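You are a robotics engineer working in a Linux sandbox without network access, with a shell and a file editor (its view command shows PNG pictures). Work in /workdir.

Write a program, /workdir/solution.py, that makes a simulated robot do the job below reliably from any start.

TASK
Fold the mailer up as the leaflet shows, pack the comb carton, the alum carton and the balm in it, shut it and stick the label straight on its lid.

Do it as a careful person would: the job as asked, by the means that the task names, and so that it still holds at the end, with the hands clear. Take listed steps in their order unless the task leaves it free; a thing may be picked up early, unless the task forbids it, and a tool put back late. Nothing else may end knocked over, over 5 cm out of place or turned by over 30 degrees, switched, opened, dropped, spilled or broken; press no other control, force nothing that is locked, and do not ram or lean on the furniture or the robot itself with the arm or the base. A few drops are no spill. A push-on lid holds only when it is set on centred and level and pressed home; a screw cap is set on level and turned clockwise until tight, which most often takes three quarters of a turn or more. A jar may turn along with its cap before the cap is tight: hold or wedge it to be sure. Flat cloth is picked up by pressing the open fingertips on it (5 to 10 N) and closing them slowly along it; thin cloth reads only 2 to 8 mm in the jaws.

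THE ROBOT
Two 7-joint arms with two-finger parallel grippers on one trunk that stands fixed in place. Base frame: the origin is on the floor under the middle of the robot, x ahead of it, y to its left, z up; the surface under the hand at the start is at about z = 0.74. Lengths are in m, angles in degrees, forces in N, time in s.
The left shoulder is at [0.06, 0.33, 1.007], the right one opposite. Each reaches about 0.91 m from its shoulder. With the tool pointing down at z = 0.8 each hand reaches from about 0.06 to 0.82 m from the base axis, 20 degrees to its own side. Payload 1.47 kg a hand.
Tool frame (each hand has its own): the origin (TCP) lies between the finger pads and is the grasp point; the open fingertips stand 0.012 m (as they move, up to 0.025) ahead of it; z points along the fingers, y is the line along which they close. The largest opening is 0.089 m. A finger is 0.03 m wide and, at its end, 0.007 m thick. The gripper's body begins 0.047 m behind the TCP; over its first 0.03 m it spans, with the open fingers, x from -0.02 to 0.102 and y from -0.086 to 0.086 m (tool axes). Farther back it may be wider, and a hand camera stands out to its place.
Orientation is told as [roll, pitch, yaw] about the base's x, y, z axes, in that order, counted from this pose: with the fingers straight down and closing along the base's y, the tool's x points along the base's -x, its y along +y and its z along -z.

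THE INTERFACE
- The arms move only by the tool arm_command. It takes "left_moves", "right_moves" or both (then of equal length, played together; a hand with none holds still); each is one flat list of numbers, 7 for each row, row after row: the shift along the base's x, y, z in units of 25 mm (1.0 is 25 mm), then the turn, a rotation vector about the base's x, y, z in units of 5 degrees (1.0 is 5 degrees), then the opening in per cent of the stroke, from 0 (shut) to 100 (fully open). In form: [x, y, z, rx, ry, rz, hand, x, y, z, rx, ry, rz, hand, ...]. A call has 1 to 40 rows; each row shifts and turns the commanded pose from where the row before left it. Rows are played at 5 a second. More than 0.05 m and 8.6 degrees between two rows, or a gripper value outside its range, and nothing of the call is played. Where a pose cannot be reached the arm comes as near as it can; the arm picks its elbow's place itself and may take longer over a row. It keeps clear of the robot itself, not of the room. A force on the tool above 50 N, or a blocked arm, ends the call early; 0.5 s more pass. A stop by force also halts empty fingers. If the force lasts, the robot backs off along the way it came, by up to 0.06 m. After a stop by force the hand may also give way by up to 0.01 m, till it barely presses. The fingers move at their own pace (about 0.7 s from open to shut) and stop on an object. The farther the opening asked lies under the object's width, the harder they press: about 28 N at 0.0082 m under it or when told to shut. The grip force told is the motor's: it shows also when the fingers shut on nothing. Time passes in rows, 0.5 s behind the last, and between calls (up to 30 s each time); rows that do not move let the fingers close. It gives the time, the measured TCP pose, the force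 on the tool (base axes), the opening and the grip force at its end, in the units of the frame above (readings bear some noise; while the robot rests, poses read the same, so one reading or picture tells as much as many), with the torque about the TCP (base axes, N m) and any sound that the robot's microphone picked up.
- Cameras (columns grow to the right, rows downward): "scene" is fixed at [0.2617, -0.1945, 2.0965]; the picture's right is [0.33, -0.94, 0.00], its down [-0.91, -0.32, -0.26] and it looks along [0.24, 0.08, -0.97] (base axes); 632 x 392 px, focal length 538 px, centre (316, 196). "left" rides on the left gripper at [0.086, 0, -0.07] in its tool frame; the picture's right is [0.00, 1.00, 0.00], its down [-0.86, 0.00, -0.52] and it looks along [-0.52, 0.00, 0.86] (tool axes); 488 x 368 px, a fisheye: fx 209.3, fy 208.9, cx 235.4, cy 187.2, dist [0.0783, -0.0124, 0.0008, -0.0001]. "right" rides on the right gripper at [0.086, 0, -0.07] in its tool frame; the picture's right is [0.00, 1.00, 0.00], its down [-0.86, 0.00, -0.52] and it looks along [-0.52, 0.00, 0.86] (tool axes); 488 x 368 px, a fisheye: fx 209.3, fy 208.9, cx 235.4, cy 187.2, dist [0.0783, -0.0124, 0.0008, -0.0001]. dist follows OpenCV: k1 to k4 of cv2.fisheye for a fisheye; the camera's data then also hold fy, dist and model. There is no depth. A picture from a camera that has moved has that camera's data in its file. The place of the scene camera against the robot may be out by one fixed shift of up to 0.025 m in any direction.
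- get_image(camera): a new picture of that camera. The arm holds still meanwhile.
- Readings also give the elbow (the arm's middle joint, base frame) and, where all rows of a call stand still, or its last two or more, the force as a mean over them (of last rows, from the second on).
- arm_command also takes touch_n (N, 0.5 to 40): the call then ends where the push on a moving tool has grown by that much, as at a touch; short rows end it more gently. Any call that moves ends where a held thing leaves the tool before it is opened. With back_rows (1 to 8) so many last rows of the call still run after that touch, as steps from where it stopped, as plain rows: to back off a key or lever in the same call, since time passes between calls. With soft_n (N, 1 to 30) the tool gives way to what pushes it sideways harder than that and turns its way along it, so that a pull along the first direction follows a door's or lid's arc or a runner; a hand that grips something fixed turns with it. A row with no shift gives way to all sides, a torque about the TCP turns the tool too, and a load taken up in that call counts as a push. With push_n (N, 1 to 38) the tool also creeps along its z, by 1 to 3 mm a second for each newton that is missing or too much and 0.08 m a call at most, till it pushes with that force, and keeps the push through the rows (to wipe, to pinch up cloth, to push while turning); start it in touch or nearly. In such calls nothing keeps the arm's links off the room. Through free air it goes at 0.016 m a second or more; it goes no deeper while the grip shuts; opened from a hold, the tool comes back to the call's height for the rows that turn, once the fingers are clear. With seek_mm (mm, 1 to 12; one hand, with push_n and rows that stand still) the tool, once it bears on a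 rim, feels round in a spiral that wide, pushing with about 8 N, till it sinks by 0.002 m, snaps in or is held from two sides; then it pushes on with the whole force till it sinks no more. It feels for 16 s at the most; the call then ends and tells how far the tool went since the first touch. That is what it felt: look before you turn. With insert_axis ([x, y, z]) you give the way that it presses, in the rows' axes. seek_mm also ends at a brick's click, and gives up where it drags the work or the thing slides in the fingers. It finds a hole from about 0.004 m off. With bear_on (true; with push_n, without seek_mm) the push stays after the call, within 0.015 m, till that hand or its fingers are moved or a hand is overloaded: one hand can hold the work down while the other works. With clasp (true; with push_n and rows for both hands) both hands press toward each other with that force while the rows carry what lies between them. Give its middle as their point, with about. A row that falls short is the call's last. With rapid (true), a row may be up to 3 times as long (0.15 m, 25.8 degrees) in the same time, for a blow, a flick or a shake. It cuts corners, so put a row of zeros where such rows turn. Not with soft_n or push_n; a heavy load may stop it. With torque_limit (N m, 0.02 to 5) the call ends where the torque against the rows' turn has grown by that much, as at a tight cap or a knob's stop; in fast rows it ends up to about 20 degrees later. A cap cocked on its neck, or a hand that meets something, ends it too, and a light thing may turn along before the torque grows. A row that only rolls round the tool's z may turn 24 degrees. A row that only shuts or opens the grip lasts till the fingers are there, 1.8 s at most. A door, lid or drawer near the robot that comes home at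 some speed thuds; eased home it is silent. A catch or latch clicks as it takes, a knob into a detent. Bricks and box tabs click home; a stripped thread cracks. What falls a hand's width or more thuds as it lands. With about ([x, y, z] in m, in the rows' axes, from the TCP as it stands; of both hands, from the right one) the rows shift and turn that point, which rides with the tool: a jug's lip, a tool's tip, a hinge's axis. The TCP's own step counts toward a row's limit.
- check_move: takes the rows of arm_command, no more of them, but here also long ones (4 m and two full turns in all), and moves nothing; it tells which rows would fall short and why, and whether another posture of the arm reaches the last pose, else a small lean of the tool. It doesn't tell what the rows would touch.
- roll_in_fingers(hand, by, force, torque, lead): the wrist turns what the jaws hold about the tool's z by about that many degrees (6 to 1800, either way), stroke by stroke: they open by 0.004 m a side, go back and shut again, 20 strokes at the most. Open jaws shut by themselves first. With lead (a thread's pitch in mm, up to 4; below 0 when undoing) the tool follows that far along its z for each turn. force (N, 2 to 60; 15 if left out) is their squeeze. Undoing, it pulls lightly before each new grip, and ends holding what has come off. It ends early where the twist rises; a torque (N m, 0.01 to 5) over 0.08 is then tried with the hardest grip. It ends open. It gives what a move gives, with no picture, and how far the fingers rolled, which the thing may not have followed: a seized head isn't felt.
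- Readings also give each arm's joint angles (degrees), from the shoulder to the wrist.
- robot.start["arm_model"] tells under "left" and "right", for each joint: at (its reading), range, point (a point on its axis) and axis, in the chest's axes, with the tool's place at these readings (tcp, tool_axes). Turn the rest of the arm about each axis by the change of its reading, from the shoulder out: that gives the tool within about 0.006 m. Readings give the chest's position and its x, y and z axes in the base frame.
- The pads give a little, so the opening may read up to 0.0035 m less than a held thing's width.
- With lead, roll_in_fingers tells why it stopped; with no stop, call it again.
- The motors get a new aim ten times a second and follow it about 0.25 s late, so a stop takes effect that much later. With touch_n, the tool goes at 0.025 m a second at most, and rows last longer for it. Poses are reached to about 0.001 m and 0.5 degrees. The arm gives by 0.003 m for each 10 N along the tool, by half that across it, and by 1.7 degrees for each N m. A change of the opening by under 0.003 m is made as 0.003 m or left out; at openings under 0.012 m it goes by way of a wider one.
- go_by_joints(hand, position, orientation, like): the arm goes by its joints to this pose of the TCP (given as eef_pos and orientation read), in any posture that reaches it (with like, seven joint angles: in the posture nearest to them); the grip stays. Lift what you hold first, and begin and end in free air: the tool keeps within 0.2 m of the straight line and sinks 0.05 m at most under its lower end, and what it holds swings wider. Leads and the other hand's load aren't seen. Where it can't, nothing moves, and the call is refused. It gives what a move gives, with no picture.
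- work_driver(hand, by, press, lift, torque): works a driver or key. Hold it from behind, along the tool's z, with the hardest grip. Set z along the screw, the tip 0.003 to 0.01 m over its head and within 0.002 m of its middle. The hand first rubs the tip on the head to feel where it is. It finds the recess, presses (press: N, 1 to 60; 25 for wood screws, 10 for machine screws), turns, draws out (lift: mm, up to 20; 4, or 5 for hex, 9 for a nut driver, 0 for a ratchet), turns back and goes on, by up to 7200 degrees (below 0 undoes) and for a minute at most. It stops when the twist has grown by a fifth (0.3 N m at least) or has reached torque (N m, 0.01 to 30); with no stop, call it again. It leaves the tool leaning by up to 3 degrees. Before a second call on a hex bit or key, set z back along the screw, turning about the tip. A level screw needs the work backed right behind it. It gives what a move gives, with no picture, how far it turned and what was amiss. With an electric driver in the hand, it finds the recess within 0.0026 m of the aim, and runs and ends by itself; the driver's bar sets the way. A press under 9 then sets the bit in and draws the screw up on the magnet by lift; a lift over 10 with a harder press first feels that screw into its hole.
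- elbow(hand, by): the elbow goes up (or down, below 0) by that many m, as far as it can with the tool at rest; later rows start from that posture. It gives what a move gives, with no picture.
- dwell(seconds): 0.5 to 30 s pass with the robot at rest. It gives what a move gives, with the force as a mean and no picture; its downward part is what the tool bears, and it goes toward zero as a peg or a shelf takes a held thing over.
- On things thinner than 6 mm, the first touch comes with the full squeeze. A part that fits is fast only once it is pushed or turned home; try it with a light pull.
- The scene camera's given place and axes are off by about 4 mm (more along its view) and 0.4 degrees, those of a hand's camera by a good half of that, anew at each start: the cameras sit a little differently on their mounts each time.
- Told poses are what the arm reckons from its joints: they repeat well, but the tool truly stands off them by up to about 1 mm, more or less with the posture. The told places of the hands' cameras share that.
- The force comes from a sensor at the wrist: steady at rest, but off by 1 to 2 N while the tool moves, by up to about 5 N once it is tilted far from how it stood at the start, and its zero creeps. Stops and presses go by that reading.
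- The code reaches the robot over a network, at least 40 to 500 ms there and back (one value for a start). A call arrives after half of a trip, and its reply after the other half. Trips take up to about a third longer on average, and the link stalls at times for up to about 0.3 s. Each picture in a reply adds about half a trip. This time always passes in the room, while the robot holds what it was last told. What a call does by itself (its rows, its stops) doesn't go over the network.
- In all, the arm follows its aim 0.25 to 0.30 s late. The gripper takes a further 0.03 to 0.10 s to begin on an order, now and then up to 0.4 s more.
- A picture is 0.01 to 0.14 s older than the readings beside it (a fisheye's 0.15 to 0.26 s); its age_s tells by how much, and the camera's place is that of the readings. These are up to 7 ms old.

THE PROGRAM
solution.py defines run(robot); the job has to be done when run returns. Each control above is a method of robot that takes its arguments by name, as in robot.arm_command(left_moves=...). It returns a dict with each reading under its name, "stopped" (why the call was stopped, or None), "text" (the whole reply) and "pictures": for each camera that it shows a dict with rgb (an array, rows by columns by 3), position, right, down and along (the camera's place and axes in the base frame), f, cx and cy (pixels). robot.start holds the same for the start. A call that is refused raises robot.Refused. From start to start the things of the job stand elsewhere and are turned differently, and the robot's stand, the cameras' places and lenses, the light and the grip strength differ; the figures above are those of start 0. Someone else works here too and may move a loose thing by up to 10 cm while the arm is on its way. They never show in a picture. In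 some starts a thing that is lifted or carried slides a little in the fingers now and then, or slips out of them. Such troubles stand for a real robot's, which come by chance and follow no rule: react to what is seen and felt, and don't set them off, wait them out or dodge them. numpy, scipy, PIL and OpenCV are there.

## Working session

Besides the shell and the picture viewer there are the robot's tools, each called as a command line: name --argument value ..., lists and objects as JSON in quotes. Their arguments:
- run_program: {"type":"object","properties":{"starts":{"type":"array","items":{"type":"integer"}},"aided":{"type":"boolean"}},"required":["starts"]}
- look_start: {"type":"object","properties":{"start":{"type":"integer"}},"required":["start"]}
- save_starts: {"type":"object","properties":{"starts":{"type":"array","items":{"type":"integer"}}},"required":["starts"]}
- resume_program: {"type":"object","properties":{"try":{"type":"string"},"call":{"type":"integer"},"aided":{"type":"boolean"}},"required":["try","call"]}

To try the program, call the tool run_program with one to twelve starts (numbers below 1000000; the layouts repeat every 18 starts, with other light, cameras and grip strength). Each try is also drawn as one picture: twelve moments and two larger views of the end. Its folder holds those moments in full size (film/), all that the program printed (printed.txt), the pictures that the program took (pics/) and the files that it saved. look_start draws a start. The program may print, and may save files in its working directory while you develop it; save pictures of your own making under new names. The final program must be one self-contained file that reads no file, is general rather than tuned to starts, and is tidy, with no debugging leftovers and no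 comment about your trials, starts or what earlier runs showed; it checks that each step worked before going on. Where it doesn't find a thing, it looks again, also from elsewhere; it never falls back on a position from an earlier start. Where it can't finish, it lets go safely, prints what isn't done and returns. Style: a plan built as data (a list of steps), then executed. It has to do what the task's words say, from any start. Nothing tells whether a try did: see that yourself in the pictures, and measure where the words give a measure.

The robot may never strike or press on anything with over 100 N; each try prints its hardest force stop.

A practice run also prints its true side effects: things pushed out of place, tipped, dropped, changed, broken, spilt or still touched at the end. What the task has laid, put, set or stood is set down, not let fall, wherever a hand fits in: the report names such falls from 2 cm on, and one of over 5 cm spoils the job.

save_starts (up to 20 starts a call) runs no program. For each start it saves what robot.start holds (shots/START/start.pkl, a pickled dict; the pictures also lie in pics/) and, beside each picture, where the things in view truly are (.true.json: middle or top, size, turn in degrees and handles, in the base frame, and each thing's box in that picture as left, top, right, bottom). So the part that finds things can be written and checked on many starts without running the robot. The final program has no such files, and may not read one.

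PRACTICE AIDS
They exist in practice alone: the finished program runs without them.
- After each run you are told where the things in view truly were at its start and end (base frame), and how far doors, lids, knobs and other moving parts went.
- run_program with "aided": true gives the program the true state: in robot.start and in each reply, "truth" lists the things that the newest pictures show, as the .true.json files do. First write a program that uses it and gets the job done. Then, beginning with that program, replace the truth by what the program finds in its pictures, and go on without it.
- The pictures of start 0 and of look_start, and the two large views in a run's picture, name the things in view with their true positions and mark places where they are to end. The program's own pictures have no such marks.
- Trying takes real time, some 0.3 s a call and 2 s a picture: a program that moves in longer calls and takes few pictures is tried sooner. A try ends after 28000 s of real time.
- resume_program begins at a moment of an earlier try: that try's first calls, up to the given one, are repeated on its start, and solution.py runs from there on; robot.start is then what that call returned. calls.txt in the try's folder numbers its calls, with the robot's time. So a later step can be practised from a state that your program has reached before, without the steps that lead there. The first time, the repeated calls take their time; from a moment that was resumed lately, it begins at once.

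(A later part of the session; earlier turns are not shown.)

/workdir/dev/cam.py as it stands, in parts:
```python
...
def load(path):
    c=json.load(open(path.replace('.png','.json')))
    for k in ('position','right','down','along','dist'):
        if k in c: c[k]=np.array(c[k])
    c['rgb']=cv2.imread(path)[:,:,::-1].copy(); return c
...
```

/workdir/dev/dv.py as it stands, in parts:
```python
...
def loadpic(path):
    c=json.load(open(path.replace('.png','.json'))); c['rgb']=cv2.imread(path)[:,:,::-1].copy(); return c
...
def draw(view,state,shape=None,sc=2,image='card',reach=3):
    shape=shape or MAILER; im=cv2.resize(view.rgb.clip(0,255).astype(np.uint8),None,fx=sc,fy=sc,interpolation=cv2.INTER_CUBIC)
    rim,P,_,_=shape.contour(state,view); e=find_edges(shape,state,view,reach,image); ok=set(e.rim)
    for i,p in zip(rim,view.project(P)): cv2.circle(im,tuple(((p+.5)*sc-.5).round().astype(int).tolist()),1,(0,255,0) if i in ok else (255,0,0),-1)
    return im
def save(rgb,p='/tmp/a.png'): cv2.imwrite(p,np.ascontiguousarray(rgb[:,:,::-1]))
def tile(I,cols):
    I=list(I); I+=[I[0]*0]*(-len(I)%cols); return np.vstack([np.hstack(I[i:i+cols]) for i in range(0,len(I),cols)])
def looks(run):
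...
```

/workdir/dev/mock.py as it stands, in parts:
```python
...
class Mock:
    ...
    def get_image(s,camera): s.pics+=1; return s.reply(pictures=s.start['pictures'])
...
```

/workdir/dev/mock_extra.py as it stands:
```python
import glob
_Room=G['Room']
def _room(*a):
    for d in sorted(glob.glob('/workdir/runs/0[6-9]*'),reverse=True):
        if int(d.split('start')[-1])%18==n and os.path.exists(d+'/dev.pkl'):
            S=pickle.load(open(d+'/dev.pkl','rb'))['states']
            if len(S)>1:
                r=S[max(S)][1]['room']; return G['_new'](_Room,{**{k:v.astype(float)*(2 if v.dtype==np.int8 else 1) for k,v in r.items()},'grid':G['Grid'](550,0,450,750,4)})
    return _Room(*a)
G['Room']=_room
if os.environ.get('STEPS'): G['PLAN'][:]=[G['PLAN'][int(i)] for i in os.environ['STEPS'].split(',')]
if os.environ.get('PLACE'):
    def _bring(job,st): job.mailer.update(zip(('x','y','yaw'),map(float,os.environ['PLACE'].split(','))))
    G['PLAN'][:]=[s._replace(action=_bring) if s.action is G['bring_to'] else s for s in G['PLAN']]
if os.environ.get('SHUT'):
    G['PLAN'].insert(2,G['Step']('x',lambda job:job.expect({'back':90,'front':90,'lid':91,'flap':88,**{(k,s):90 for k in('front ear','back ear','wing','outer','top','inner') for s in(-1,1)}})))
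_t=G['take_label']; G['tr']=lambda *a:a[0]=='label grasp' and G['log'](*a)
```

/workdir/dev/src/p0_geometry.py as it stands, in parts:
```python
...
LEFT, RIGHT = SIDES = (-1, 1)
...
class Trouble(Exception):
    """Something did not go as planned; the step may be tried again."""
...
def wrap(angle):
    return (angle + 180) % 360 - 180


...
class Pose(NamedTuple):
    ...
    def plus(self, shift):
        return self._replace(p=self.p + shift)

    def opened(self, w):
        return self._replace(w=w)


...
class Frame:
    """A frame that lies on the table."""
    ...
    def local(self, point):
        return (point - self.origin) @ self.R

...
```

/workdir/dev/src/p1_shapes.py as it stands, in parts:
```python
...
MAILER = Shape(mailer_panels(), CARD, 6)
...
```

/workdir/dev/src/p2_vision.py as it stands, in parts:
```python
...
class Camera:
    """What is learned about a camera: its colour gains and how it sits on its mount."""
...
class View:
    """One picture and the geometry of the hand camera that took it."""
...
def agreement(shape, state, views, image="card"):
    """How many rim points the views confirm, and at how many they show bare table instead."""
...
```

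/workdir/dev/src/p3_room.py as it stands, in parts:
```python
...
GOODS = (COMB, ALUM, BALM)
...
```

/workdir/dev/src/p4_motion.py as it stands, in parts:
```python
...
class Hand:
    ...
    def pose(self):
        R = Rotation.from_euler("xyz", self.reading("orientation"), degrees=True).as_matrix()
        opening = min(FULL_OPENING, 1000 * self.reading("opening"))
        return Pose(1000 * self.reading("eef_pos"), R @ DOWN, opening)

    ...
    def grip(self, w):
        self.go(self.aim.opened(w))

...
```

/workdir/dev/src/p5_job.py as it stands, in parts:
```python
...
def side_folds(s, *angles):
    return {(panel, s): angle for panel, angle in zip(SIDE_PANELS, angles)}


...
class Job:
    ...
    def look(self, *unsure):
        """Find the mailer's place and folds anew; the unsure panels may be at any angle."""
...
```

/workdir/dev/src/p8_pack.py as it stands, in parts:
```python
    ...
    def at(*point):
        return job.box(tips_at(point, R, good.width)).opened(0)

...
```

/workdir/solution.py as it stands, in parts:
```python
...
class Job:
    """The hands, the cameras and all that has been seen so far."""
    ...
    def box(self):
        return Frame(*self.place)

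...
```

```bash
cd /workdir/dev; cat > s/t.py <<'E'
from dv import *
d='/workdir/runs/068_start67/pics/'
cams={n:Camera(loadpic(d+f'000_{n}.png')['rgb']) for n in ('left','right')}
ims=[]
for a,locked in ((575,1),(613,1),(690,1)):
    V=[View(loadpic(d+f'{a}_left.png'),cams['left']),View(loadpic(d+f'{a+1}_right.png'),cams['right'])]
    job=Job.__new__(Job); job.photograph=lambda:V
    job.folds={'back':62,'front':90,('back ear',1):82,('front ear',1):82,('back ear',-1):89,('front ear',-1):89,**side_folds(-1,89.5,86,94)}
    job.mailer=dict(x=465,y=20,yaw=-90,**{}); job.mailer.update(job.folds)
    job.look(); job.look(('outer',1)); t=time.time(); job.look(('outer',1))
    print({k:round(v) for k,v in job.mailer.items()},agreement(MAILER,job.mailer,V),time.time()-t)
    ims+=[draw(v,job.mailer,sc=1.5) for v in V[1:]]
save(tile(ims,3))
for run in ('067_start48',):
  for l,V in looks(run):
    if l['n'] in (451,):
        job=Job.__new__(Job); job.photograph=lambda:V; job.mailer=l['mailer']; job.folds=l['folds']; job.look(('outer',-1)); print({k:round(v) for k,v in job.mailer.items()})
E
./py s/t.py
```

```text
{'x': 458, 'y': 12, 'yaw': -89, 'back': 57, 'front': 91, ('back ear', 1): 82, ('front ear', 1): 82, ('back ear', -1): 89, ('front ear', -1): 89, ('outer', -1): 93, ('top', -1): 86, ('inner', -1): 94, 'lid': 4, ('outer', 1): 2, ('top', 1): 39, ('inner', 1): -6} (272, np.int64(0)) 1.0344891548156738
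{'x': 460, 'y': 13, 'yaw': -89, 'back': 57, 'front': 90, ('back ear', 1): 82, ('front ear', 1): 82, ('back ear', -1): 89, ('front ear', -1): 89, ('outer', -1): 91, ('top', -1): 86, ('inner', -1): 94, 'lid': 5, ('outer', 1): 0, ('top', 1): 41, ('inner', 1): -4} (257, np.int64(0)) 1.0213944911956787
{'x': 465, 'y': 14, 'yaw': -89, 'back': 58, 'front': 91, ('back ear', 1): 82, ('front ear', 1): 82, ('back ear', -1): 89, ('front ear', -1): 89, ('outer', -1): 92, ('top', -1): 86, ('inner', -1): 94, 'lid': 0, ('outer', 1): 3, ('top', 1): 41, ('inner', 1): -4} (271, np.int64(0)) 1.0110549926757812
{'x': 473, 'y': 79, 'yaw': -90, 'lid': 0, 'back': 59, 'front': 73, ('back ear', 1): 81, ('front ear', 1): 82, ('back ear', -1): 81, ('front ear', -1): 80, ('outer', -1): 1, ('top', -1): 0, ('inner', -1): 0}
```

View /tmp/a.png

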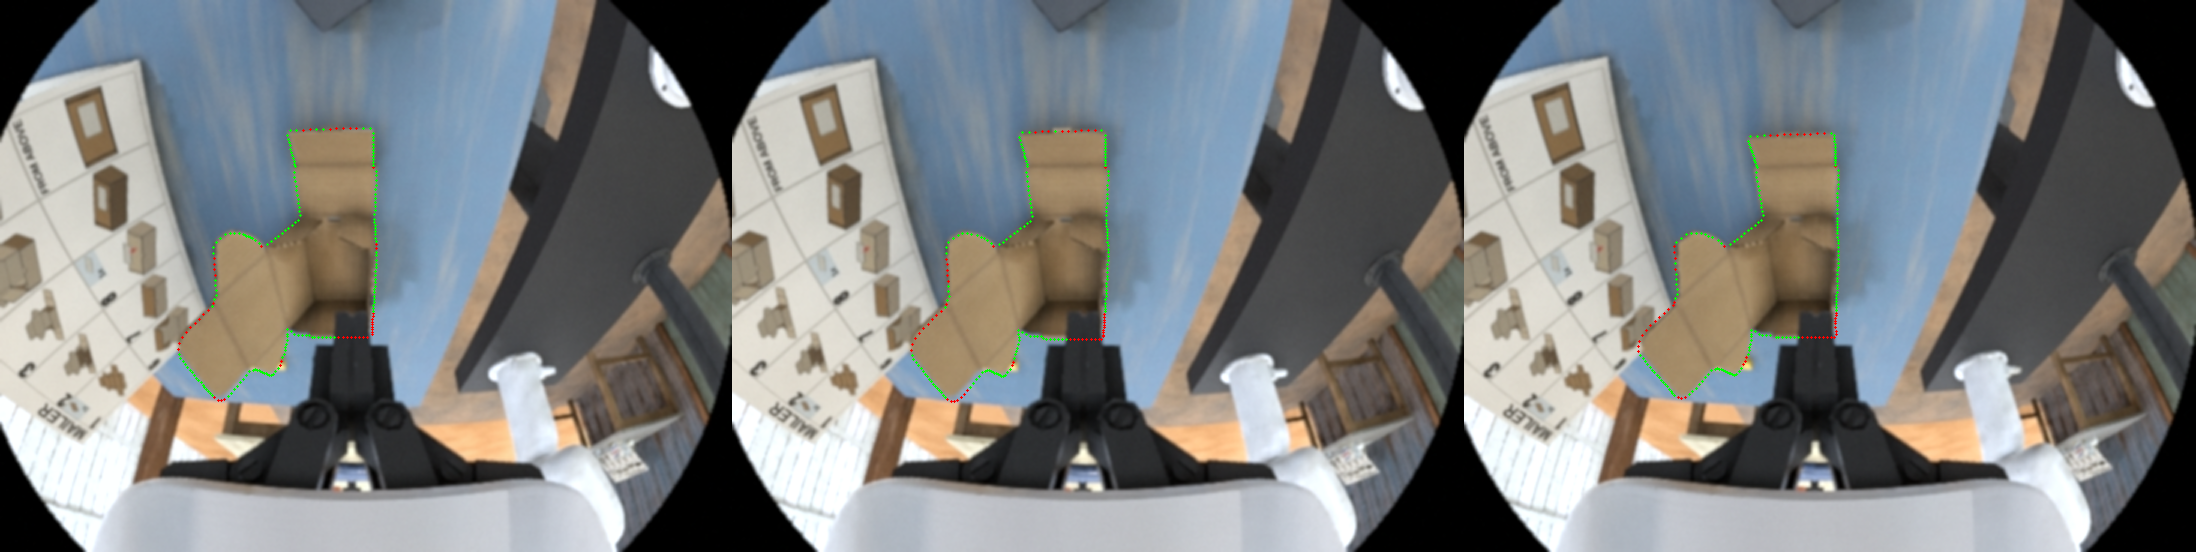

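```bash
cd /workdir/dev; cat > s/e1.py <<'E'
_LAY={0:(483,-81,-95),1:(295,-35,-93),2:(313,187,-109),3:(441,86,113),4:(455,28,172),5:(469,35,113),6:(312,-38,-110),7:(399,-21,-120),8:(319,104,-110),10:(411,50,-124),11:(451,84,-123),13:(323,-3,-81)}
_VAR={0:(20,32,2,-120),1:(26,38,3,-125),2:(32,44,1,-150),3:(38,50,2,-100),4:(44,20,2,-70),5:(50,26,2,-45),6:(35,41,3,-80),7:(41,35,3,-45),8:(29,47,3,0),10:(47,29,1,-100),11:(23,53,1,-50),13:(38,38,1,-15)}
_S={}
_survey0=Job.__init__
def _init(job,robot):
    _survey0(job,robot); m=SPY.T['mailer']; p=np.array([m['centre'][0]*1000,m['centre'][1]*1000,m['yaw']])
    k=min(_LAY,key=lambda k:np.abs(p-_LAY[k]).sum()); _S['v']=_VAR[k]; log('variant',k,_VAR[k])
Job.__init__=_init
_trace0=trace
def trace(job,hand,pose_at,angles,**o):
    if hand.carries and hand.holds=='grip' and hand.side not in _S:
        _S[hand.side]=1; d,h=(_S['v'][0],83) if hand.side==RIGHT else (_S['v'][1],114); angles=np.array(angles)*(1-d/h); log('INJECT tilt',d)
    _trace0(job,hand,pose_at,angles,**o)
_go0=Hand.go
def _go(hand,*poses,**o):
    if hand.carries and o.get('step')==18 and len(poses)==4 and len(JOB.lifted)==_S['v'][2] and 'drop' not in _S:
        _S['drop']=1; u=_S['v'][3]; p=lambda u:poses[0].plus(JOB.box.R@X*(u+170)); w=hand.pose.w+14; log('INJECT drop',u)
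        _go0(hand,poses[0],p(u-12),p(u+6).opened(w),p(u+16).opened(w),step=18); hand.grip(0); _goods('dropped')
        raise Trouble('the load slipped from the fingers (injected)')
    _go0(hand,*poses,**o)
Hand.go=_go
def _goods(tag):
    SPY.get_image(camera='scene'); m=SPY.T['mailer']; B=Frame(m['centre'][0]*1000,m['centre'][1]*1000,m['yaw'])
    log('  GOODS',tag,*[f"{n[:4]}{_r(B.local(np.array(t['centre'])*1000))}y{wrap(t['yaw']-m['yaw']):.0f}t{t['tilt']:.0f}" for n,t in SPY.T.items() if n[:4] in('comb','alum','balm') and SPY.at[n]>=SPY.n-1])
_set0=set_down
def set_down(hand,pose):
    _set0(hand,pose)
    if JOB.lifted: _goods('set')
E
./mk exp=s/e1.py && STEPS=0,12,13 timeout 500 python mock.py 0 2>&1 | tail -15; grep -o '"name": "[a-z ]*"' /workdir/shots/0/pics/000_scene.true.json | sort | uniq | tr '\n' ' '
```

```text
Traceback (most recent call last):
  File "/workdir/dev/mock.py", line 81, in <module>
    R=Mock(n); G['_LOG'].seek(0); G['_LOG'].truncate(); G['run'](R)
                                                        ~~~~~~~~^^^
  File "solution.py", line 1972, in run
    else: job=JOB=Job(SPY)
                  ~~~^^^^^
  File "solution.py", line 1990, in _init
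    _survey0(job,robot); m=SPY.T['mailer']; p=np.array([m['centre'][0]*1000,m['centre'][1]*1000,m['yaw']])
                           ~~~~~^^^^^^^^^^
KeyError: 'mailer'
"name": "alum carton" "name": "balm" "name": "comb carton" "name": "label feeder" "name": "label" "name": "mailer back wall" "name": "mailer inside" "name": "mailer lid" "name": "mailer right back ear" "name": "mailer right front ear" "name": "mailer right inner wall" "name": "mailer right lid wing" "name": "mailer right outer wall" "name": "mailer right wall top" "name": "mailer tuck flap" "name": "mailer" 
```

```bash
cd /workdir/dev; python - <<'E'
import json
for s in range(18):
    T={t['name']:t for t in json.load(open(f'/workdir/shots/{s}/pics/000_scene.true.json'))['things']}
    print(s,'mailer' in T,[('tilt' in T[n],'yaw' in T[n]) for n in ('alum carton','balm','comb carton') if n in T],end=' | ')
print(T['balm'])
E
./mk && STEPS=0,12,13 timeout 500 python mock.py 0 2>&1 | tail -15; ./mk exp=s/e1.py
```

```text
0 True [(True, True), (True, True), (True, True)] | 1 True [(True, True), (True, True), (True, True)] | 2 True [(True, True), (True, True), (True, True)] | 3 True [(True, True), (True, True), (True, True)] | 4 True [(True, True), (True, True), (True, True)] | 5 True [(True, True), (True, True), (True, True)] | 6 True [(True, True), (True, True), (True, True)] | 7 True [(True, True), (True, True), (True, True)] | 8 True [(True, True), (True, True), (True, True)] | 9 True [(True, True), (True, True), (True, True)] | 10 True [(True, True), (True, True), (True, True)] | 11 True [(True, True), (True, True), (True, True)] | 12 True [(True, True), (True, True), (True, True)] | 13 True [(True, True), (True, True), (True, True)] | 14 True [(True, True), (True, True), (True, True)] | 15 True [(True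, True), (True, True), (True, True)] | 16 True [(True, True), (True, True), (True, True)] | 17 True [(True, True), (True, True), (True, True)] | {'name': 'balm', 'centre': [0.421, 0.208, 0.748], 'size': [0.053, 0.053, 0.016], 'yaw': -79.0, 'tilt': 0, 'foot_top_z': [0.74, 0.755], 'box': [250, 126, 266, 141]}
#0 calls 87 pics 22 rows 175 stations [450,0] [535,0] [465,0] ; heard click at 53 ; heard click at 54 ; heard click at 55 ; heard click at 56 ; heard click at 57 ; heard click at 80 ; heard click at 81 ; heard click at 82 ; heard click at 83 ; heard click at 84 ; END 87 t 35 max err ; wall 00:37 00:37 cpu 6
```

run_program --starts '[54,55,56,57,58,59,60,61,62,64,65,67]' --aided true

```text
start 54: the program ran to its end; ended at 1357 s after 887 calls; force stops 0; side effects: none; picture: runs/069_start54/film.png
truly, at the start (base frame, m): mailer middle [0.483, -0.081, 0.741], turned -95.0 degrees; comb carton middle [0.646, 0.135, 0.748], turned -134.0 degrees; mailer inside top [0.487, -0.081, 0.743], turned -95.0 degrees; alum carton middle [0.547, 0.182, 0.748], turned 24.0 degrees; balm middle [0.675, 0.326, 0.748], turned 46.0 degrees; label middle [0.636, -0.384, 0.815], turned -57.0 degrees; mailer right front ear middle [0.4, -0.172, 0.741], turned to -0.0 degrees (shut 90.0, open 0.0); mailer right outer wall middle [0.473, -0.196, 0.741], turned to -0.0 degrees (shut 90.0, open 0.0); mailer right wall top middle [0.469, -0.232, 0.741], turned to -0.0 degrees (shut 90.0, open 0.0); mailer front wall middle [0.408, -0.074, 0.741], turned to -0.0 degrees (shut 90.0, open 0.0); mailer right inner wall middle [0.466, -0.267, 0.741], turned to -0.0 degrees (shut 90.0, open 0.0); mailer right back ear middle [0.548, -0.186, 0.741], turned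 to 0.0 degrees (shut 90.0, open 0.0); mailer back wall middle [0.559, -0.088, 0.741], turned to -0.0 degrees (shut 90.0, open 0.0); mailer left front ear middle [0.418, 0.025, 0.741], turned to -0.0 degrees (shut 90.0, open 0.0); mailer right lid wing middle [0.623, -0.189, 0.741], turned to 0.0 degrees (shut 90.0, open 0.0); mailer left outer wall middle [0.494, 0.035, 0.741], turned to -0.0 degrees (shut 90.0, open 0.0)
truly, at the end (base frame, m): label middle [0.466, -0.09, 0.806], turned -95.0 degrees; mailer right wall top middle [0.461, -0.15, 0.807], turned to 83.8 degrees (shut 90.0, open 0.0); mailer left wall top middle [0.47, 0.011, 0.807], turned to 83.5 degrees (shut 90.0, open 0.0); mailer right outer wall middle [0.461, -0.153, 0.774], turned to 89.6 degrees (shut 90.0, open 0.0); mailer left outer wall middle [0.471, 0.014, 0.774], turned to 89.6 degrees (shut 90.0, open 0.0); mailer left inner wall middle [0.47, 0.007, 0.776], turned to 95.8 degrees (shut 90.0, open 0.0); mailer right inner wall middle [0.461, -0.146, 0.776], turned to 95.5 degrees (shut 90.0, open 0.0); mailer lid middle [0.466, -0.07, 0.805], turned to 91.5 degrees (shut 90.0, open 0.0); mailer front wall middle [0.422, -0.067, 0.774], turned to 89.4 degrees (shut 90.0, open 0.0); mailer back wall middle [0.509, -0.072, 0.774], turned to 91.0 degrees (shut 90.0, open 0.0); label feeder middle [0.687, -0.351, 0.777], turned -57.0 degrees
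truly, parts that move: mailer right front ear turns from 90 (shut) to 0 (open) degrees: -0 at the start, -1 to 90.1 on the way, 89.3 at the end; mailer right outer wall turns from 90 (shut) to 0 (open) degrees: -0 at the start, -0 to 90.4 on the way, 89.6 at the end; mailer right wall top turns from 90 (shut) to 0 (open) degrees: -0 at the start, -0 to 98.4 on the way, 83.8 at the end; mailer front wall turns from 90 (shut) to 0 (open) degrees: -0 at the start, -0 to 91.2 on the way, 89.4 at the end; mailer right inner wall turns from 90 (shut) to 0 (open) degrees: -0 at the start, -0.1 to 108.8 on the way, 95.5 at the end; mailer right back ear turns from 90 (shut) to 0 (open) degrees: 0 at the start, -3 to 90 on the way, 89.3 at the end; mailer back wall turns from 90 (shut) to 0 (open) degrees: -0 at the start, -0 to 137.9 on the way, 91 at the end; mailer left front ear turns from 90 (shut) to 0 (open) degrees: -0 at the start, -1 to 90.1 on the way, 89.3 at the end

start 55: the program ran to its end; ended at 929 s after 548 calls; force stops 1, the hardest at 59 N; side effects: none; picture: runs/069_start55/film.png
truly, at the start (base frame, m): mailer middle [0.295, -0.035, 0.741], turned -93.0 degrees; comb carton middle [0.376, 0.337, 0.748], turned 20.0 degrees; mailer inside top [0.299, -0.035, 0.743], turned -93.0 degrees; alum carton middle [0.269, 0.235, 0.748], turned 170.0 degrees; balm middle [0.443, 0.192, 0.748], turned 48.0 degrees; label middle [0.409, -0.372, 0.815], turned -55.0 degrees; mailer right lid wing middle [0.439, -0.137, 0.741], turned to 0.0 degrees (shut 90.0, open 0.0); mailer right back ear middle [0.364, -0.137, 0.741], turned to 0.0 degrees (shut 90.0, open 0.0); label feeder middle [0.459, -0.337, 0.777], turned -55.0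 degrees; mailer left lid wing middle [0.449, 0.053, 0.741], turned to 0.0 degrees (shut 90.0, open 0.0); mailer lid middle [0.445, -0.042, 0.741], turned to -0.0 degrees (shut 90.0, open 0.0); mailer back wall middle [0.371, -0.039, 0.741], turned to -0.0 degrees (shut 90.0, open 0.0); mailer tuck flap middle [0.516, -0.046, 0.741], turned to -0.0 degrees (shut 90.0, open 0.0); mailer right outer wall middle [0.289, -0.151, 0.741], turned to -0.0 degrees (shut 90.0, open 0.0); mailer left inner wall middle [0.304, 0.152, 0.741], turned to -0.0 degrees (shut 90.0, open 0.0); mailer right wall top middle [0.288, -0.186, 0.741], turned to -0.0 degrees (shut 90.0, open 0.0)
truly, at the end (base frame, m): mailer middle [0.37, 0.031, 0.777], turned -98.0 degrees; comb carton middle [0.376, 0.337, 0.748], turned 20.0 degrees; mailer inside top [0.373, 0.03, 0.774], turned -98.0 degrees; alum carton middle [0.344, 0.454, 0.748], turned 170.0 degrees; balm middle [0.476, 0.276, 0.748], turned 48.0 degrees; label middle [0.409, -0.372, 0.815], turned -55.0 degrees; mailer left front ear middle [0.388, 0.111, 0.828], turned to 84.3 degrees (shut 90.0, open 0.0); mailer left wall top middle [0.43, 0.148, 0.808], turned to 38.3 degrees (shut 90.0, open 0.0); mailer left inner wall middle [0.434, 0.116, 0.814], turned to 78.1 degrees (shut 90.0, open 0.0); mailer right front ear middle [0.363, -0.057, 0.829], turned to 66.5 degrees (shut 90.0, open 0.0); mailer right inner wall middle [0.359, -0.155, 0.787], turned to 1.0 degrees (shut 90.0, open 0.0); mailer left outer wall middle [0.405, 0.131, 0.792], turned to 50.8 degrees (shut 90.0, open 0.0); mailer right wall top middle [0.358, -0.12, 0.783], turned to 0.9 degrees (shut 90.0, open 0.0); mailer front wall middle [0.362, 0.032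, 0.839], turned to 68.3 degrees (shut 90.0, open 0.0); mailer right outer wall middle [0.358, -0.084, 0.78], turned to 9.5 degrees (shut 90.0, open 0.0); mailer left back ear middle [0.437, 0.107, 0.76], turned to 75.1 degrees (shut 90.0, open 0.0)
truly, parts that move: mailer right lid wing turns from 90 (shut) to 0 (open) degrees: 0 at the start, -2.3 to 3.6 on the way, 0.7 at the end; mailer right back ear turns from 90 (shut) to 0 (open) degrees: 0 at the start, -3.1 to 79.6 on the way, 76 at the end; mailer left lid wing turns from 90 (shut) to 0 (open) degrees: 0 at the start, 0 to 1.1 on the way, 1.1 at the end; mailer lid turns from 90 (shut) to 0 (open) degrees: -0 at the start, -1.6 to 12.6 on the way, 0 at the end; mailer back wall turns from 90 (shut) to 0 (open) degrees: -0 at the start, -0 to 138 on the way, 54.4 at the end; mailer tuck flap turns from 90 (shut) to 0 (open) degrees: -0 at the start, -0 to 1.1 on the way, 0.9 at the end; mailer right outer wall turns from 90 (shut) to 0 (open) degrees: -0 at the start, -0 to 18.5 on the way, 9.5 at the end; mailer left inner wall turns from 90 (shut) to 0 (open) degrees: -0 at the start, -0 to 138 on the way, 78.1 at the end

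start 56: the program ran to its end; ended at 1001 s after 624 calls; force stops 0; side effects: none; picture: runs/069_start56/film.png
truly, at the start (base frame, m): mailer middle [0.313, 0.186, 0.741], turned -109.0 degrees; comb carton middle [0.529, 0.498, 0.748], turned 80.0 degrees; mailer inside top [0.316, 0.185, 0.743], turned -109.0 degrees; alum carton middle [0.324, 0.444, 0.748], turned -94.0 degrees; balm middle [0.474, 0.33, 0.748], turned -174.0 degrees; label middle [0.391, -0.269, 0.815], turned -78.0 degrees; mailer right lid wing middle [0.423, 0.048, 0.741], turned to 0.0 degrees (shut 90.0, open 0.0); mailer right back ear middle [0.351, 0.069, 0.741], turned to 0.0 degrees (shut 90.0, open 0.0); mailer right outer wall middle [0.275, 0.077, 0.741], turned to -0.0 degrees (shut 90.0, open 0.0); mailer lid middle [0.455, 0.138, 0.741], turned to -0.0 degrees (shut 90.0, open 0.0); mailer right wall top middle [0.263, 0.043, 0.741], turned to -0.0 degrees (shut 90.0, open 0.0); mailer back wall middle [0.385, 0.162, 0.741], turned to -0.0 degrees (shut 90.0, open 0.0); mailer right inner wall middle [0.252, 0.01, 0.741], turned to -0.0 degrees (shut 90.0, open 0.0); mailer tuck flap middle [0.522, 0.115, 0.741], turned to -0.0 degrees (shut 90.0, open 0.0); mailer right front ear middle [0.21, 0.117, 0.741], turned to -0.0 degrees (shut 90.0, open 0.0); mailer left inner wall middle [0.373, 0.363, 0.741], turned to -0.0 degrees (shut 90.0, open 0.0)
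truly, at the end (base frame, m): mailer middle [0.431, 0.088, 0.741], turned -90.0 degrees; comb carton middle [0.529, 0.498, 0.748], turned 80.0 degrees; mailer inside top [0.435, 0.088, 0.743], turned -90.0 degrees; alum carton middle [0.324, 0.444, 0.748], turned -94.0 degrees; balm middle [0.497, 0.354, 0.748], turned -174.0 degrees; label middle [0.391, -0.269, 0.815], turned -78.0 degrees; mailer left lid wing middle [0.527, 0.184, 0.833], turned to 0.4 degrees (shut 90.0, open 0.0); mailer right inner wall middle [0.431, -0.092, 0.778], turned to 0.6 degrees (shut 90.0, open 0.0); mailer left inner wall middle [0.431, 0.253, 0.779], turned to 37.2 degrees (shut 90.0, open 0.0); mailer right lid wing middle [0.526, -0.007, 0.833], turned to 0.9 degrees (shut 90.0, open 0.0); mailer right wall top middle [0.431, -0.059, 0.765], turned to 0.7 degrees (shut 90.0, open 0.0); mailer left front ear middle [0.395, 0.171, 0.777], turned to 82.4 degrees (shut 90.0, open 0.0); mailer right front ear middle [0.395, 0.004, 0.776], turned to 75.9 degrees (shut 90.0, open 0.0); mailer left back ear middle [0.474, 0.173, 0.777], turned to 76.0 degrees (shut 90.0, open 0.0); mailer right back ear middle [0.474, 0.004, 0.777], turned to 75.0 degrees (shut 90.0, open 0.0); mailer left wall top middle [0.431, 0.239, 0.747], turned to 29.5 degrees (shut 90.0, open 0.0)
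truly, parts that move: mailer right lid wing turns from 90 (shut) to 0 (open) degrees: 0 at the start, 0 to 4.3 on the way, 0.9 at the end; mailer right back ear turns from 90 (shut) to 0 (open) degrees: 0 at the start, -3.1 to 77 on the way, 75 at the end; mailer right outer wall turns from 90 (shut) to 0 (open) degrees: -0 at the start, -0 to 54.5 on the way, 20.4 at the end; mailer lid turns from 90 (shut) to 0 (open) degrees: -0 at the start, -0.8 to 12.2 on the way, -0.4 at the end; mailer right wall top turns from 90 (shut) to 0 (open) degrees: -0 at the start, -0.1 to 1.3 on the way, 0.7 at the end; mailer back wall turns from 90 (shut) to 0 (open) degrees: -0 at the start, -0 to 138 on the way, 60.3 at the end; mailer right inner wall turns from 90 (shut) to 0 (open) degrees: -0 at the start, -0 to 1.3 on the way, 0.6 at the end; mailer tuck flap turns from 90 (shut) to 0 (open) degrees: -0 at the start, -0 to 1.1 on the way, 0.6 at the end

start 57: the program ran to its end; ended at 954 s after 635 calls; force stops 0; side effects: none; picture: runs/069_start57/film.png
truly, at the start (base frame, m): mailer middle [0.441, 0.086, 0.741], turned 113.0 degrees; comb carton middle [0.573, 0.385, 0.748], turned 21.0 degrees; mailer inside top [0.438, 0.084, 0.743], turned 113.0 degrees; alum carton middle [0.269, 0.343, 0.748], turned 99.0 degrees; balm middle [0.262, 0.252, 0.748], turned 41.0 degrees; label middle [0.348, -0.236, 0.815], turned -127.0 degrees; mailer left outer wall middle [0.487, -0.021, 0.741], turned to -0.0 degrees (shut 90.0, open 0.0); mailer left wall top middle [0.501, -0.054, 0.741], turned to -0.0 degrees (shut 90.0, open 0.0); mailer left back ear middle [0.411, -0.034, 0.741], turned to 0.0 degrees (shut 90.0, open 0.0);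 mailer left inner wall middle [0.514, -0.086, 0.741], turned to -0.0 degrees (shut 90.0, open 0.0); mailer left front ear middle [0.548, 0.024, 0.741], turned to -0.0 degrees (shut 90.0, open 0.0); mailer left lid wing middle [0.341, -0.06, 0.741], turned to 0.0 degrees (shut 90.0, open 0.0); mailer back wall middle [0.371, 0.056, 0.741], turned to -0.0 degrees (shut 90.0, open 0.0); mailer front wall middle [0.511, 0.115, 0.741], turned to -0.0 degrees (shut 90.0, open 0.0); mailer lid middle [0.303, 0.027, 0.741], turned to -0.0 degrees (shut 90.0, open 0.0); mailer leaflet middle [0.747, 0.024, 0.873], turned -103.0 degrees
truly, at the end (base frame, m): mailer middle [0.42, 0.077, 0.741], turned -88.0 degrees; comb carton middle [0.573, 0.385, 0.748], turned 21.0 degrees; mailer inside top [0.424, 0.077, 0.743], turned -88.0 degrees; alum carton middle [0.369, 0.38, 0.748], turned 99.0 degrees; balm middle [0.341, 0.47, 0.748], turned 41.0 degrees; label middle [0.348, -0.236, 0.815], turned -127.0 degrees; mailer left wall top middle [0.417, 0.202, 0.795], turned to 39.2 degrees (shut 90.0, open 0.0); mailer left inner wall middle [0.418, 0.171, 0.806], turned to 76.7 degrees (shut 90.0, open 0.0); mailer left lid wing middle [0.513, 0.175, 0.833], turned to 1.1 degrees (shut 90.0, open 0.0); mailer right lid wing middle [0.518, -0.015, 0.833], turned to 0.8 degrees (shut 90.0, open 0.0); mailer right front ear middle [0.387, -0.006, 0.777], turned to 84.3 degrees (shut 90.0, open 0.0); mailer left outer wall middle [0.417, 0.181, 0.767], turned to 50.5 degrees (shut 90.0, open 0.0); mailer left front ear middle [0.383, 0.158, 0.777], turned to 84.4 degrees (shut 90.0, open 0.0); mailer right back ear middle [0.465, -0.006, 0.777], turned to 75.9 degrees (shut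 90.0, open 0.0); mailer left back ear middle [0.461, 0.163, 0.777], turned to 74.4 degrees (shut 90.0, open 0.0); mailer right inner wall middle [0.425, -0.11, 0.743], turned to 0.8 degrees (shut 90.0, open 0.0)
truly, parts that move: mailer left outer wall turns from 90 (shut) to 0 (open) degrees: -0 at the start, -0.2 to 90.5 on the way, 50.5 at the end; mailer left wall top turns from 90 (shut) to 0 (open) degrees: -0 at the start, -1 to 70.4 on the way, 39.2 at the end; mailer left back ear turns from 90 (shut) to 0 (open) degrees: 0 at the start, -3 to 90.2 on the way, 74.4 at the end; mailer left inner wall turns from 90 (shut) to 0 (open) degrees: -0 at the start, -0 to 140.2 on the way, 76.7 at the end; mailer left front ear turns from 90 (shut) to 0 (open) degrees: -0 at the start, -1 to 90.5 on the way, 84.4 at the end; mailer left lid wing turns from 90 (shut) to 0 (open) degrees: 0 at the start, 0 to 1.4 on the way, 1.1 at the end; mailer back wall turns from 90 (shut) to 0 (open) degrees: -0 at the start, -0 to 137.9 on the way, 60.2 at the end; mailer front wall turns from 90 (shut) to 0 (open) degrees: -0 at the start, -0 to 90.4 on the way, 72 at the end

start 58: the program ran to its end; ended at 1236 s after 831 calls; force stops 0; side effects: none; picture: runs/069_start58/film.png
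truly, at the start (base frame, m): mailer middle [0.455, 0.027, 0.741], turned 172.0 degrees; comb carton middle [0.41, 0.239, 0.748], turned 85.0 degrees; mailer inside top [0.454, 0.023, 0.743], turned 172.0 degrees; alum carton middle [0.527, 0.183, 0.748], turned -76.0 degrees; balm middle [0.337, 0.201, 0.748], turned 48.0 degrees; label middle [0.482, -0.306, 0.815], turned -127.0 degrees; mailer lid middle [0.434, -0.122, 0.741], turned to -0.0 degrees (shut 90.0, open 0.0); mailer back wall middle [0.444, -0.048, 0.741], turned to -0.0 degrees (shut 90.0, open 0.0); mailer tuck flap middle [0.424, -0.192, 0.741], turned to -0.0 degrees (shut 90.0, open 0.0); mailer left lid wing middle [0.529, -0.133, 0.741], turned to 0.0 degrees (shut 90.0, open 0.0); mailer right lid wing middle [0.34, -0.107, 0.741], turned to 0.0 degrees (shut 90.0, open 0.0); mailer left back ear middle [0.542, -0.06, 0.741], turned to 0.0 degrees (shut 90.0, open 0.0); mailer right back ear middle [0.347, -0.033, 0.741], turned to 0.0 degrees (shut 90.0, open 0.0); mailer left outer wall middle [0.57, 0.011, 0.741], turned to -0.0 degrees (shut 90.0, open 0.0); mailer right outer wall middle [0.34, 0.043, 0.741], turned to -0.0 degrees (shut 90.0, open 0.0); label feeder middle [0.531, -0.342, 0.777], turned -127.0 degrees
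truly, at the end (base frame, m): mailer middle [0.479, 0.01, 0.741], turned -93.0 degrees; label middle [0.476, -0.011, 0.806], turned -94.0 degrees; mailer left wall top middle [0.483, 0.091, 0.807], turned to 87.6 degrees (shut 90.0, open 0.0); mailer right wall top middle [0.475, -0.07, 0.807], turned to 84.5 degrees (shut 90.0, open 0.0); mailer left outer wall middle [0.483, 0.094, 0.774], turned to 89.6 degrees (shut 90.0, open 0.0); mailer right outer wall middle [0.475, -0.073, 0.774], turned to 89.6 degrees (shut 90.0, open 0.0); mailer right inner wall middle [0.475, -0.066, 0.776], turned to 94.8 degrees (shut 90.0, open 0.0); mailer lid middle [0.479, 0.01, 0.805], turned to 91.5 degrees (shut 90.0, open 0.0); label feeder middle [0.531, -0.342, 0.777], turned -127.0 degrees; mailer front wall middle [0.435, 0.013, 0.774], turned to 89.3 degrees (shut 90.0, open 0.0); mailer back wall middle [0.522, 0.008, 0.774], turned to 91.1 degrees (shut 90.0, open 0.0); mailer leaflet middle [0.84, -0.082, 0.873], turned -89.0 degrees
truly, parts that move: mailer lid turns from 90 (shut) to 0 (open) degrees: -0 at the start, -8.1 to 91.5 on the way, 91.5 at the end; mailer back wall turns from 90 (shut) to 0 (open) degrees: -0 at the start, -0 to 137.4 on the way, 91.1 at the end; mailer tuck flap turns from 90 (shut) to 0 (open) degrees: -0 at the start, -0.7 to 115 on the way, 88.1 at the end; mailer left lid wing turns from 90 (shut) to 0 (open) degrees: 0 at the start, -5.3 to 172 on the way, 101.1 at the end; mailer right lid wing turns from 90 (shut) to 0 (open) degrees: 0 at the start, 0 to 172 on the way, 101.1 at the end; mailer left back ear turns from 90 (shut) to 0 (open) degrees: 0 at the start, -2.5 to 90 on the way, 89.3 at the end; mailer right back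 ear turns from 90 (shut) to 0 (open) degrees: 0 at the start, -2.6 to 90.2 on the way, 89.3 at the end; mailer left outer wall turns from 90 (shut) to 0 (open) degrees: -0 at the start, -1.7 to 90.4 on the way, 89.6 at the end

start 59: the program ran to its end; ended at 1370 s after 874 calls; force stops 1, the hardest at 50 N; side effects: none; picture: runs/069_start59/film.png
truly, at the start (base frame, m): mailer middle [0.469, 0.035, 0.741], turned 113.0 degrees; comb carton middle [0.416, 0.347, 0.748], turned 124.0 degrees; mailer inside top [0.465, 0.033, 0.743], turned 113.0 degrees; alum carton middle [0.305, 0.282, 0.748], turned 130.0 degrees; balm middle [0.281, 0.175, 0.748], turned -12.0 degrees; label middle [0.317, -0.242, 0.815], turned -68.0 degrees; mailer right inner wall middle [0.396, 0.207, 0.741], turned to -0.0 degrees (shut 90.0, open 0.0); label feeder middle [0.374, -0.219, 0.777], turned -68.0 degrees; mailer left lid wing middle [0.37, -0.111, 0.741], turned to 0.0 degrees (shut 90.0, open 0.0); mailer left back ear middle [0.44, -0.085, 0.741], turned to 0.0 degrees (shut 90.0, open 0.0); mailer lid middle [0.331, -0.024, 0.741], turned to -0.0 degrees (shut 90.0, open 0.0); mailer back wall middle [0.399, 0.005, 0.741], turned to -0.0 degrees (shut 90.0, open 0.0); mailer right wall top middle [0.409, 0.175, 0.741], turned to -0.0 degrees (shut 90.0, open 0.0); mailer tuck flap middle [0.266, -0.052, 0.741], turned to -0.0 degrees (shut 90.0, open 0.0); mailer left outer wall middle [0.515, -0.072, 0.741], turned to -0.0 degrees (shut 90.0, open 0.0); mailer right outer wall middle [0.423, 0.142, 0.741], turned to -0.0 degrees (shut 90.0, open 0.0)
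truly, at the end (base frame, m): mailer middle [0.507, -0.119, 0.741], turned -89.0 degrees; comb carton middle [0.493, -0.119, 0.751], turned 88.0 degrees; mailer inside top [0.511, -0.119, 0.743], turned -89.0 degrees; alum carton middle [0.494, -0.068, 0.766], turned -178.0 degrees; balm middle [0.523, 0.379, 0.748], turned -12.0 degrees; label middle [0.317, -0.242, 0.815], turned -68.0 degrees; mailer left lid wing middle [0.55, -0.023, 0.847], turned to 0.6 degrees (shut 90.0, open 0.0); mailer right lid wing middle [0.553, -0.213, 0.847], turned to 0.8 degrees (shut 90.0, open 0.0); mailer tuck flap middle [0.554, -0.118, 0.919], turned to 0.7 degrees (shut 90.0, open 0.0); mailer left wall top middle [0.505, -0.039, 0.807], turned to 82.6 degrees (shut 90.0, open 0.0); mailer right wall top middle [0.508, -0.199, 0.807], turned to 85.6 degrees (shut 90.0, open 0.0); mailer lid middle [0.552, -0.118, 0.848], turned to -1.1 degrees (shut 90.0, open 0.0); mailer left outer wall middle [0.505, -0.035, 0.774], turned to 89.6 degrees (shut 90.0, open 0.0); mailer right outer wall middle [0.508, -0.202, 0.774], turned to 89.6 degrees (shut 90.0, open 0.0); mailer left inner wall middle [0.505, -0.043, 0.776], turned to 96.7 degrees (shut 90.0, open 0.0); mailer right inner wall middle [0.508, -0.195, 0.775], turned to 93.7 degrees (shut 90.0, open 0.0)
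truly, parts that move: mailer right inner wall turns from 90 (shut) to 0 (open) degrees: -0 at the start, -0 to 109.5 on the way, 93.7 at the end; mailer left lid wing turns from 90 (shut) to 0 (open) degrees: 0 at the start, -0.1 to 0.8 on the way, 0.6 at the end; mailer left back ear turns from 90 (shut) to 0 (open) degrees: 0 at the start, -2.9 to 90 on the way, 89.3 at the end; mailer lid turns from 90 (shut) to 0 (open) degrees: -0 at the start, -8 to 12.5 on the way, -1.1 at the end; mailer back wall turns from 90 (shut) to 0 (open) degrees: -0 at the start, -0 to 137.8 on the way, 89.4 at the end; mailer right wall top turns from 90 (shut) to 0 (open) degrees: -0 at the start, -0 to 98.2 on the way, 85.6 at the end; mailer tuck flap turns from 90 (shut) to 0 (open) degrees: -0 at the start, -0 to 1.4 on the way, 0.7 at the end; mailer left outer wall turns from 90 (shut) to 0 (open) degrees: -0 at the start, -0.1 to 90.4 on the way, 89.6 at the end

start 60: the program ran to its end; ended at 1184 s after 686 calls; force stops 0; side effects: none; picture: runs/069_start60/film.png
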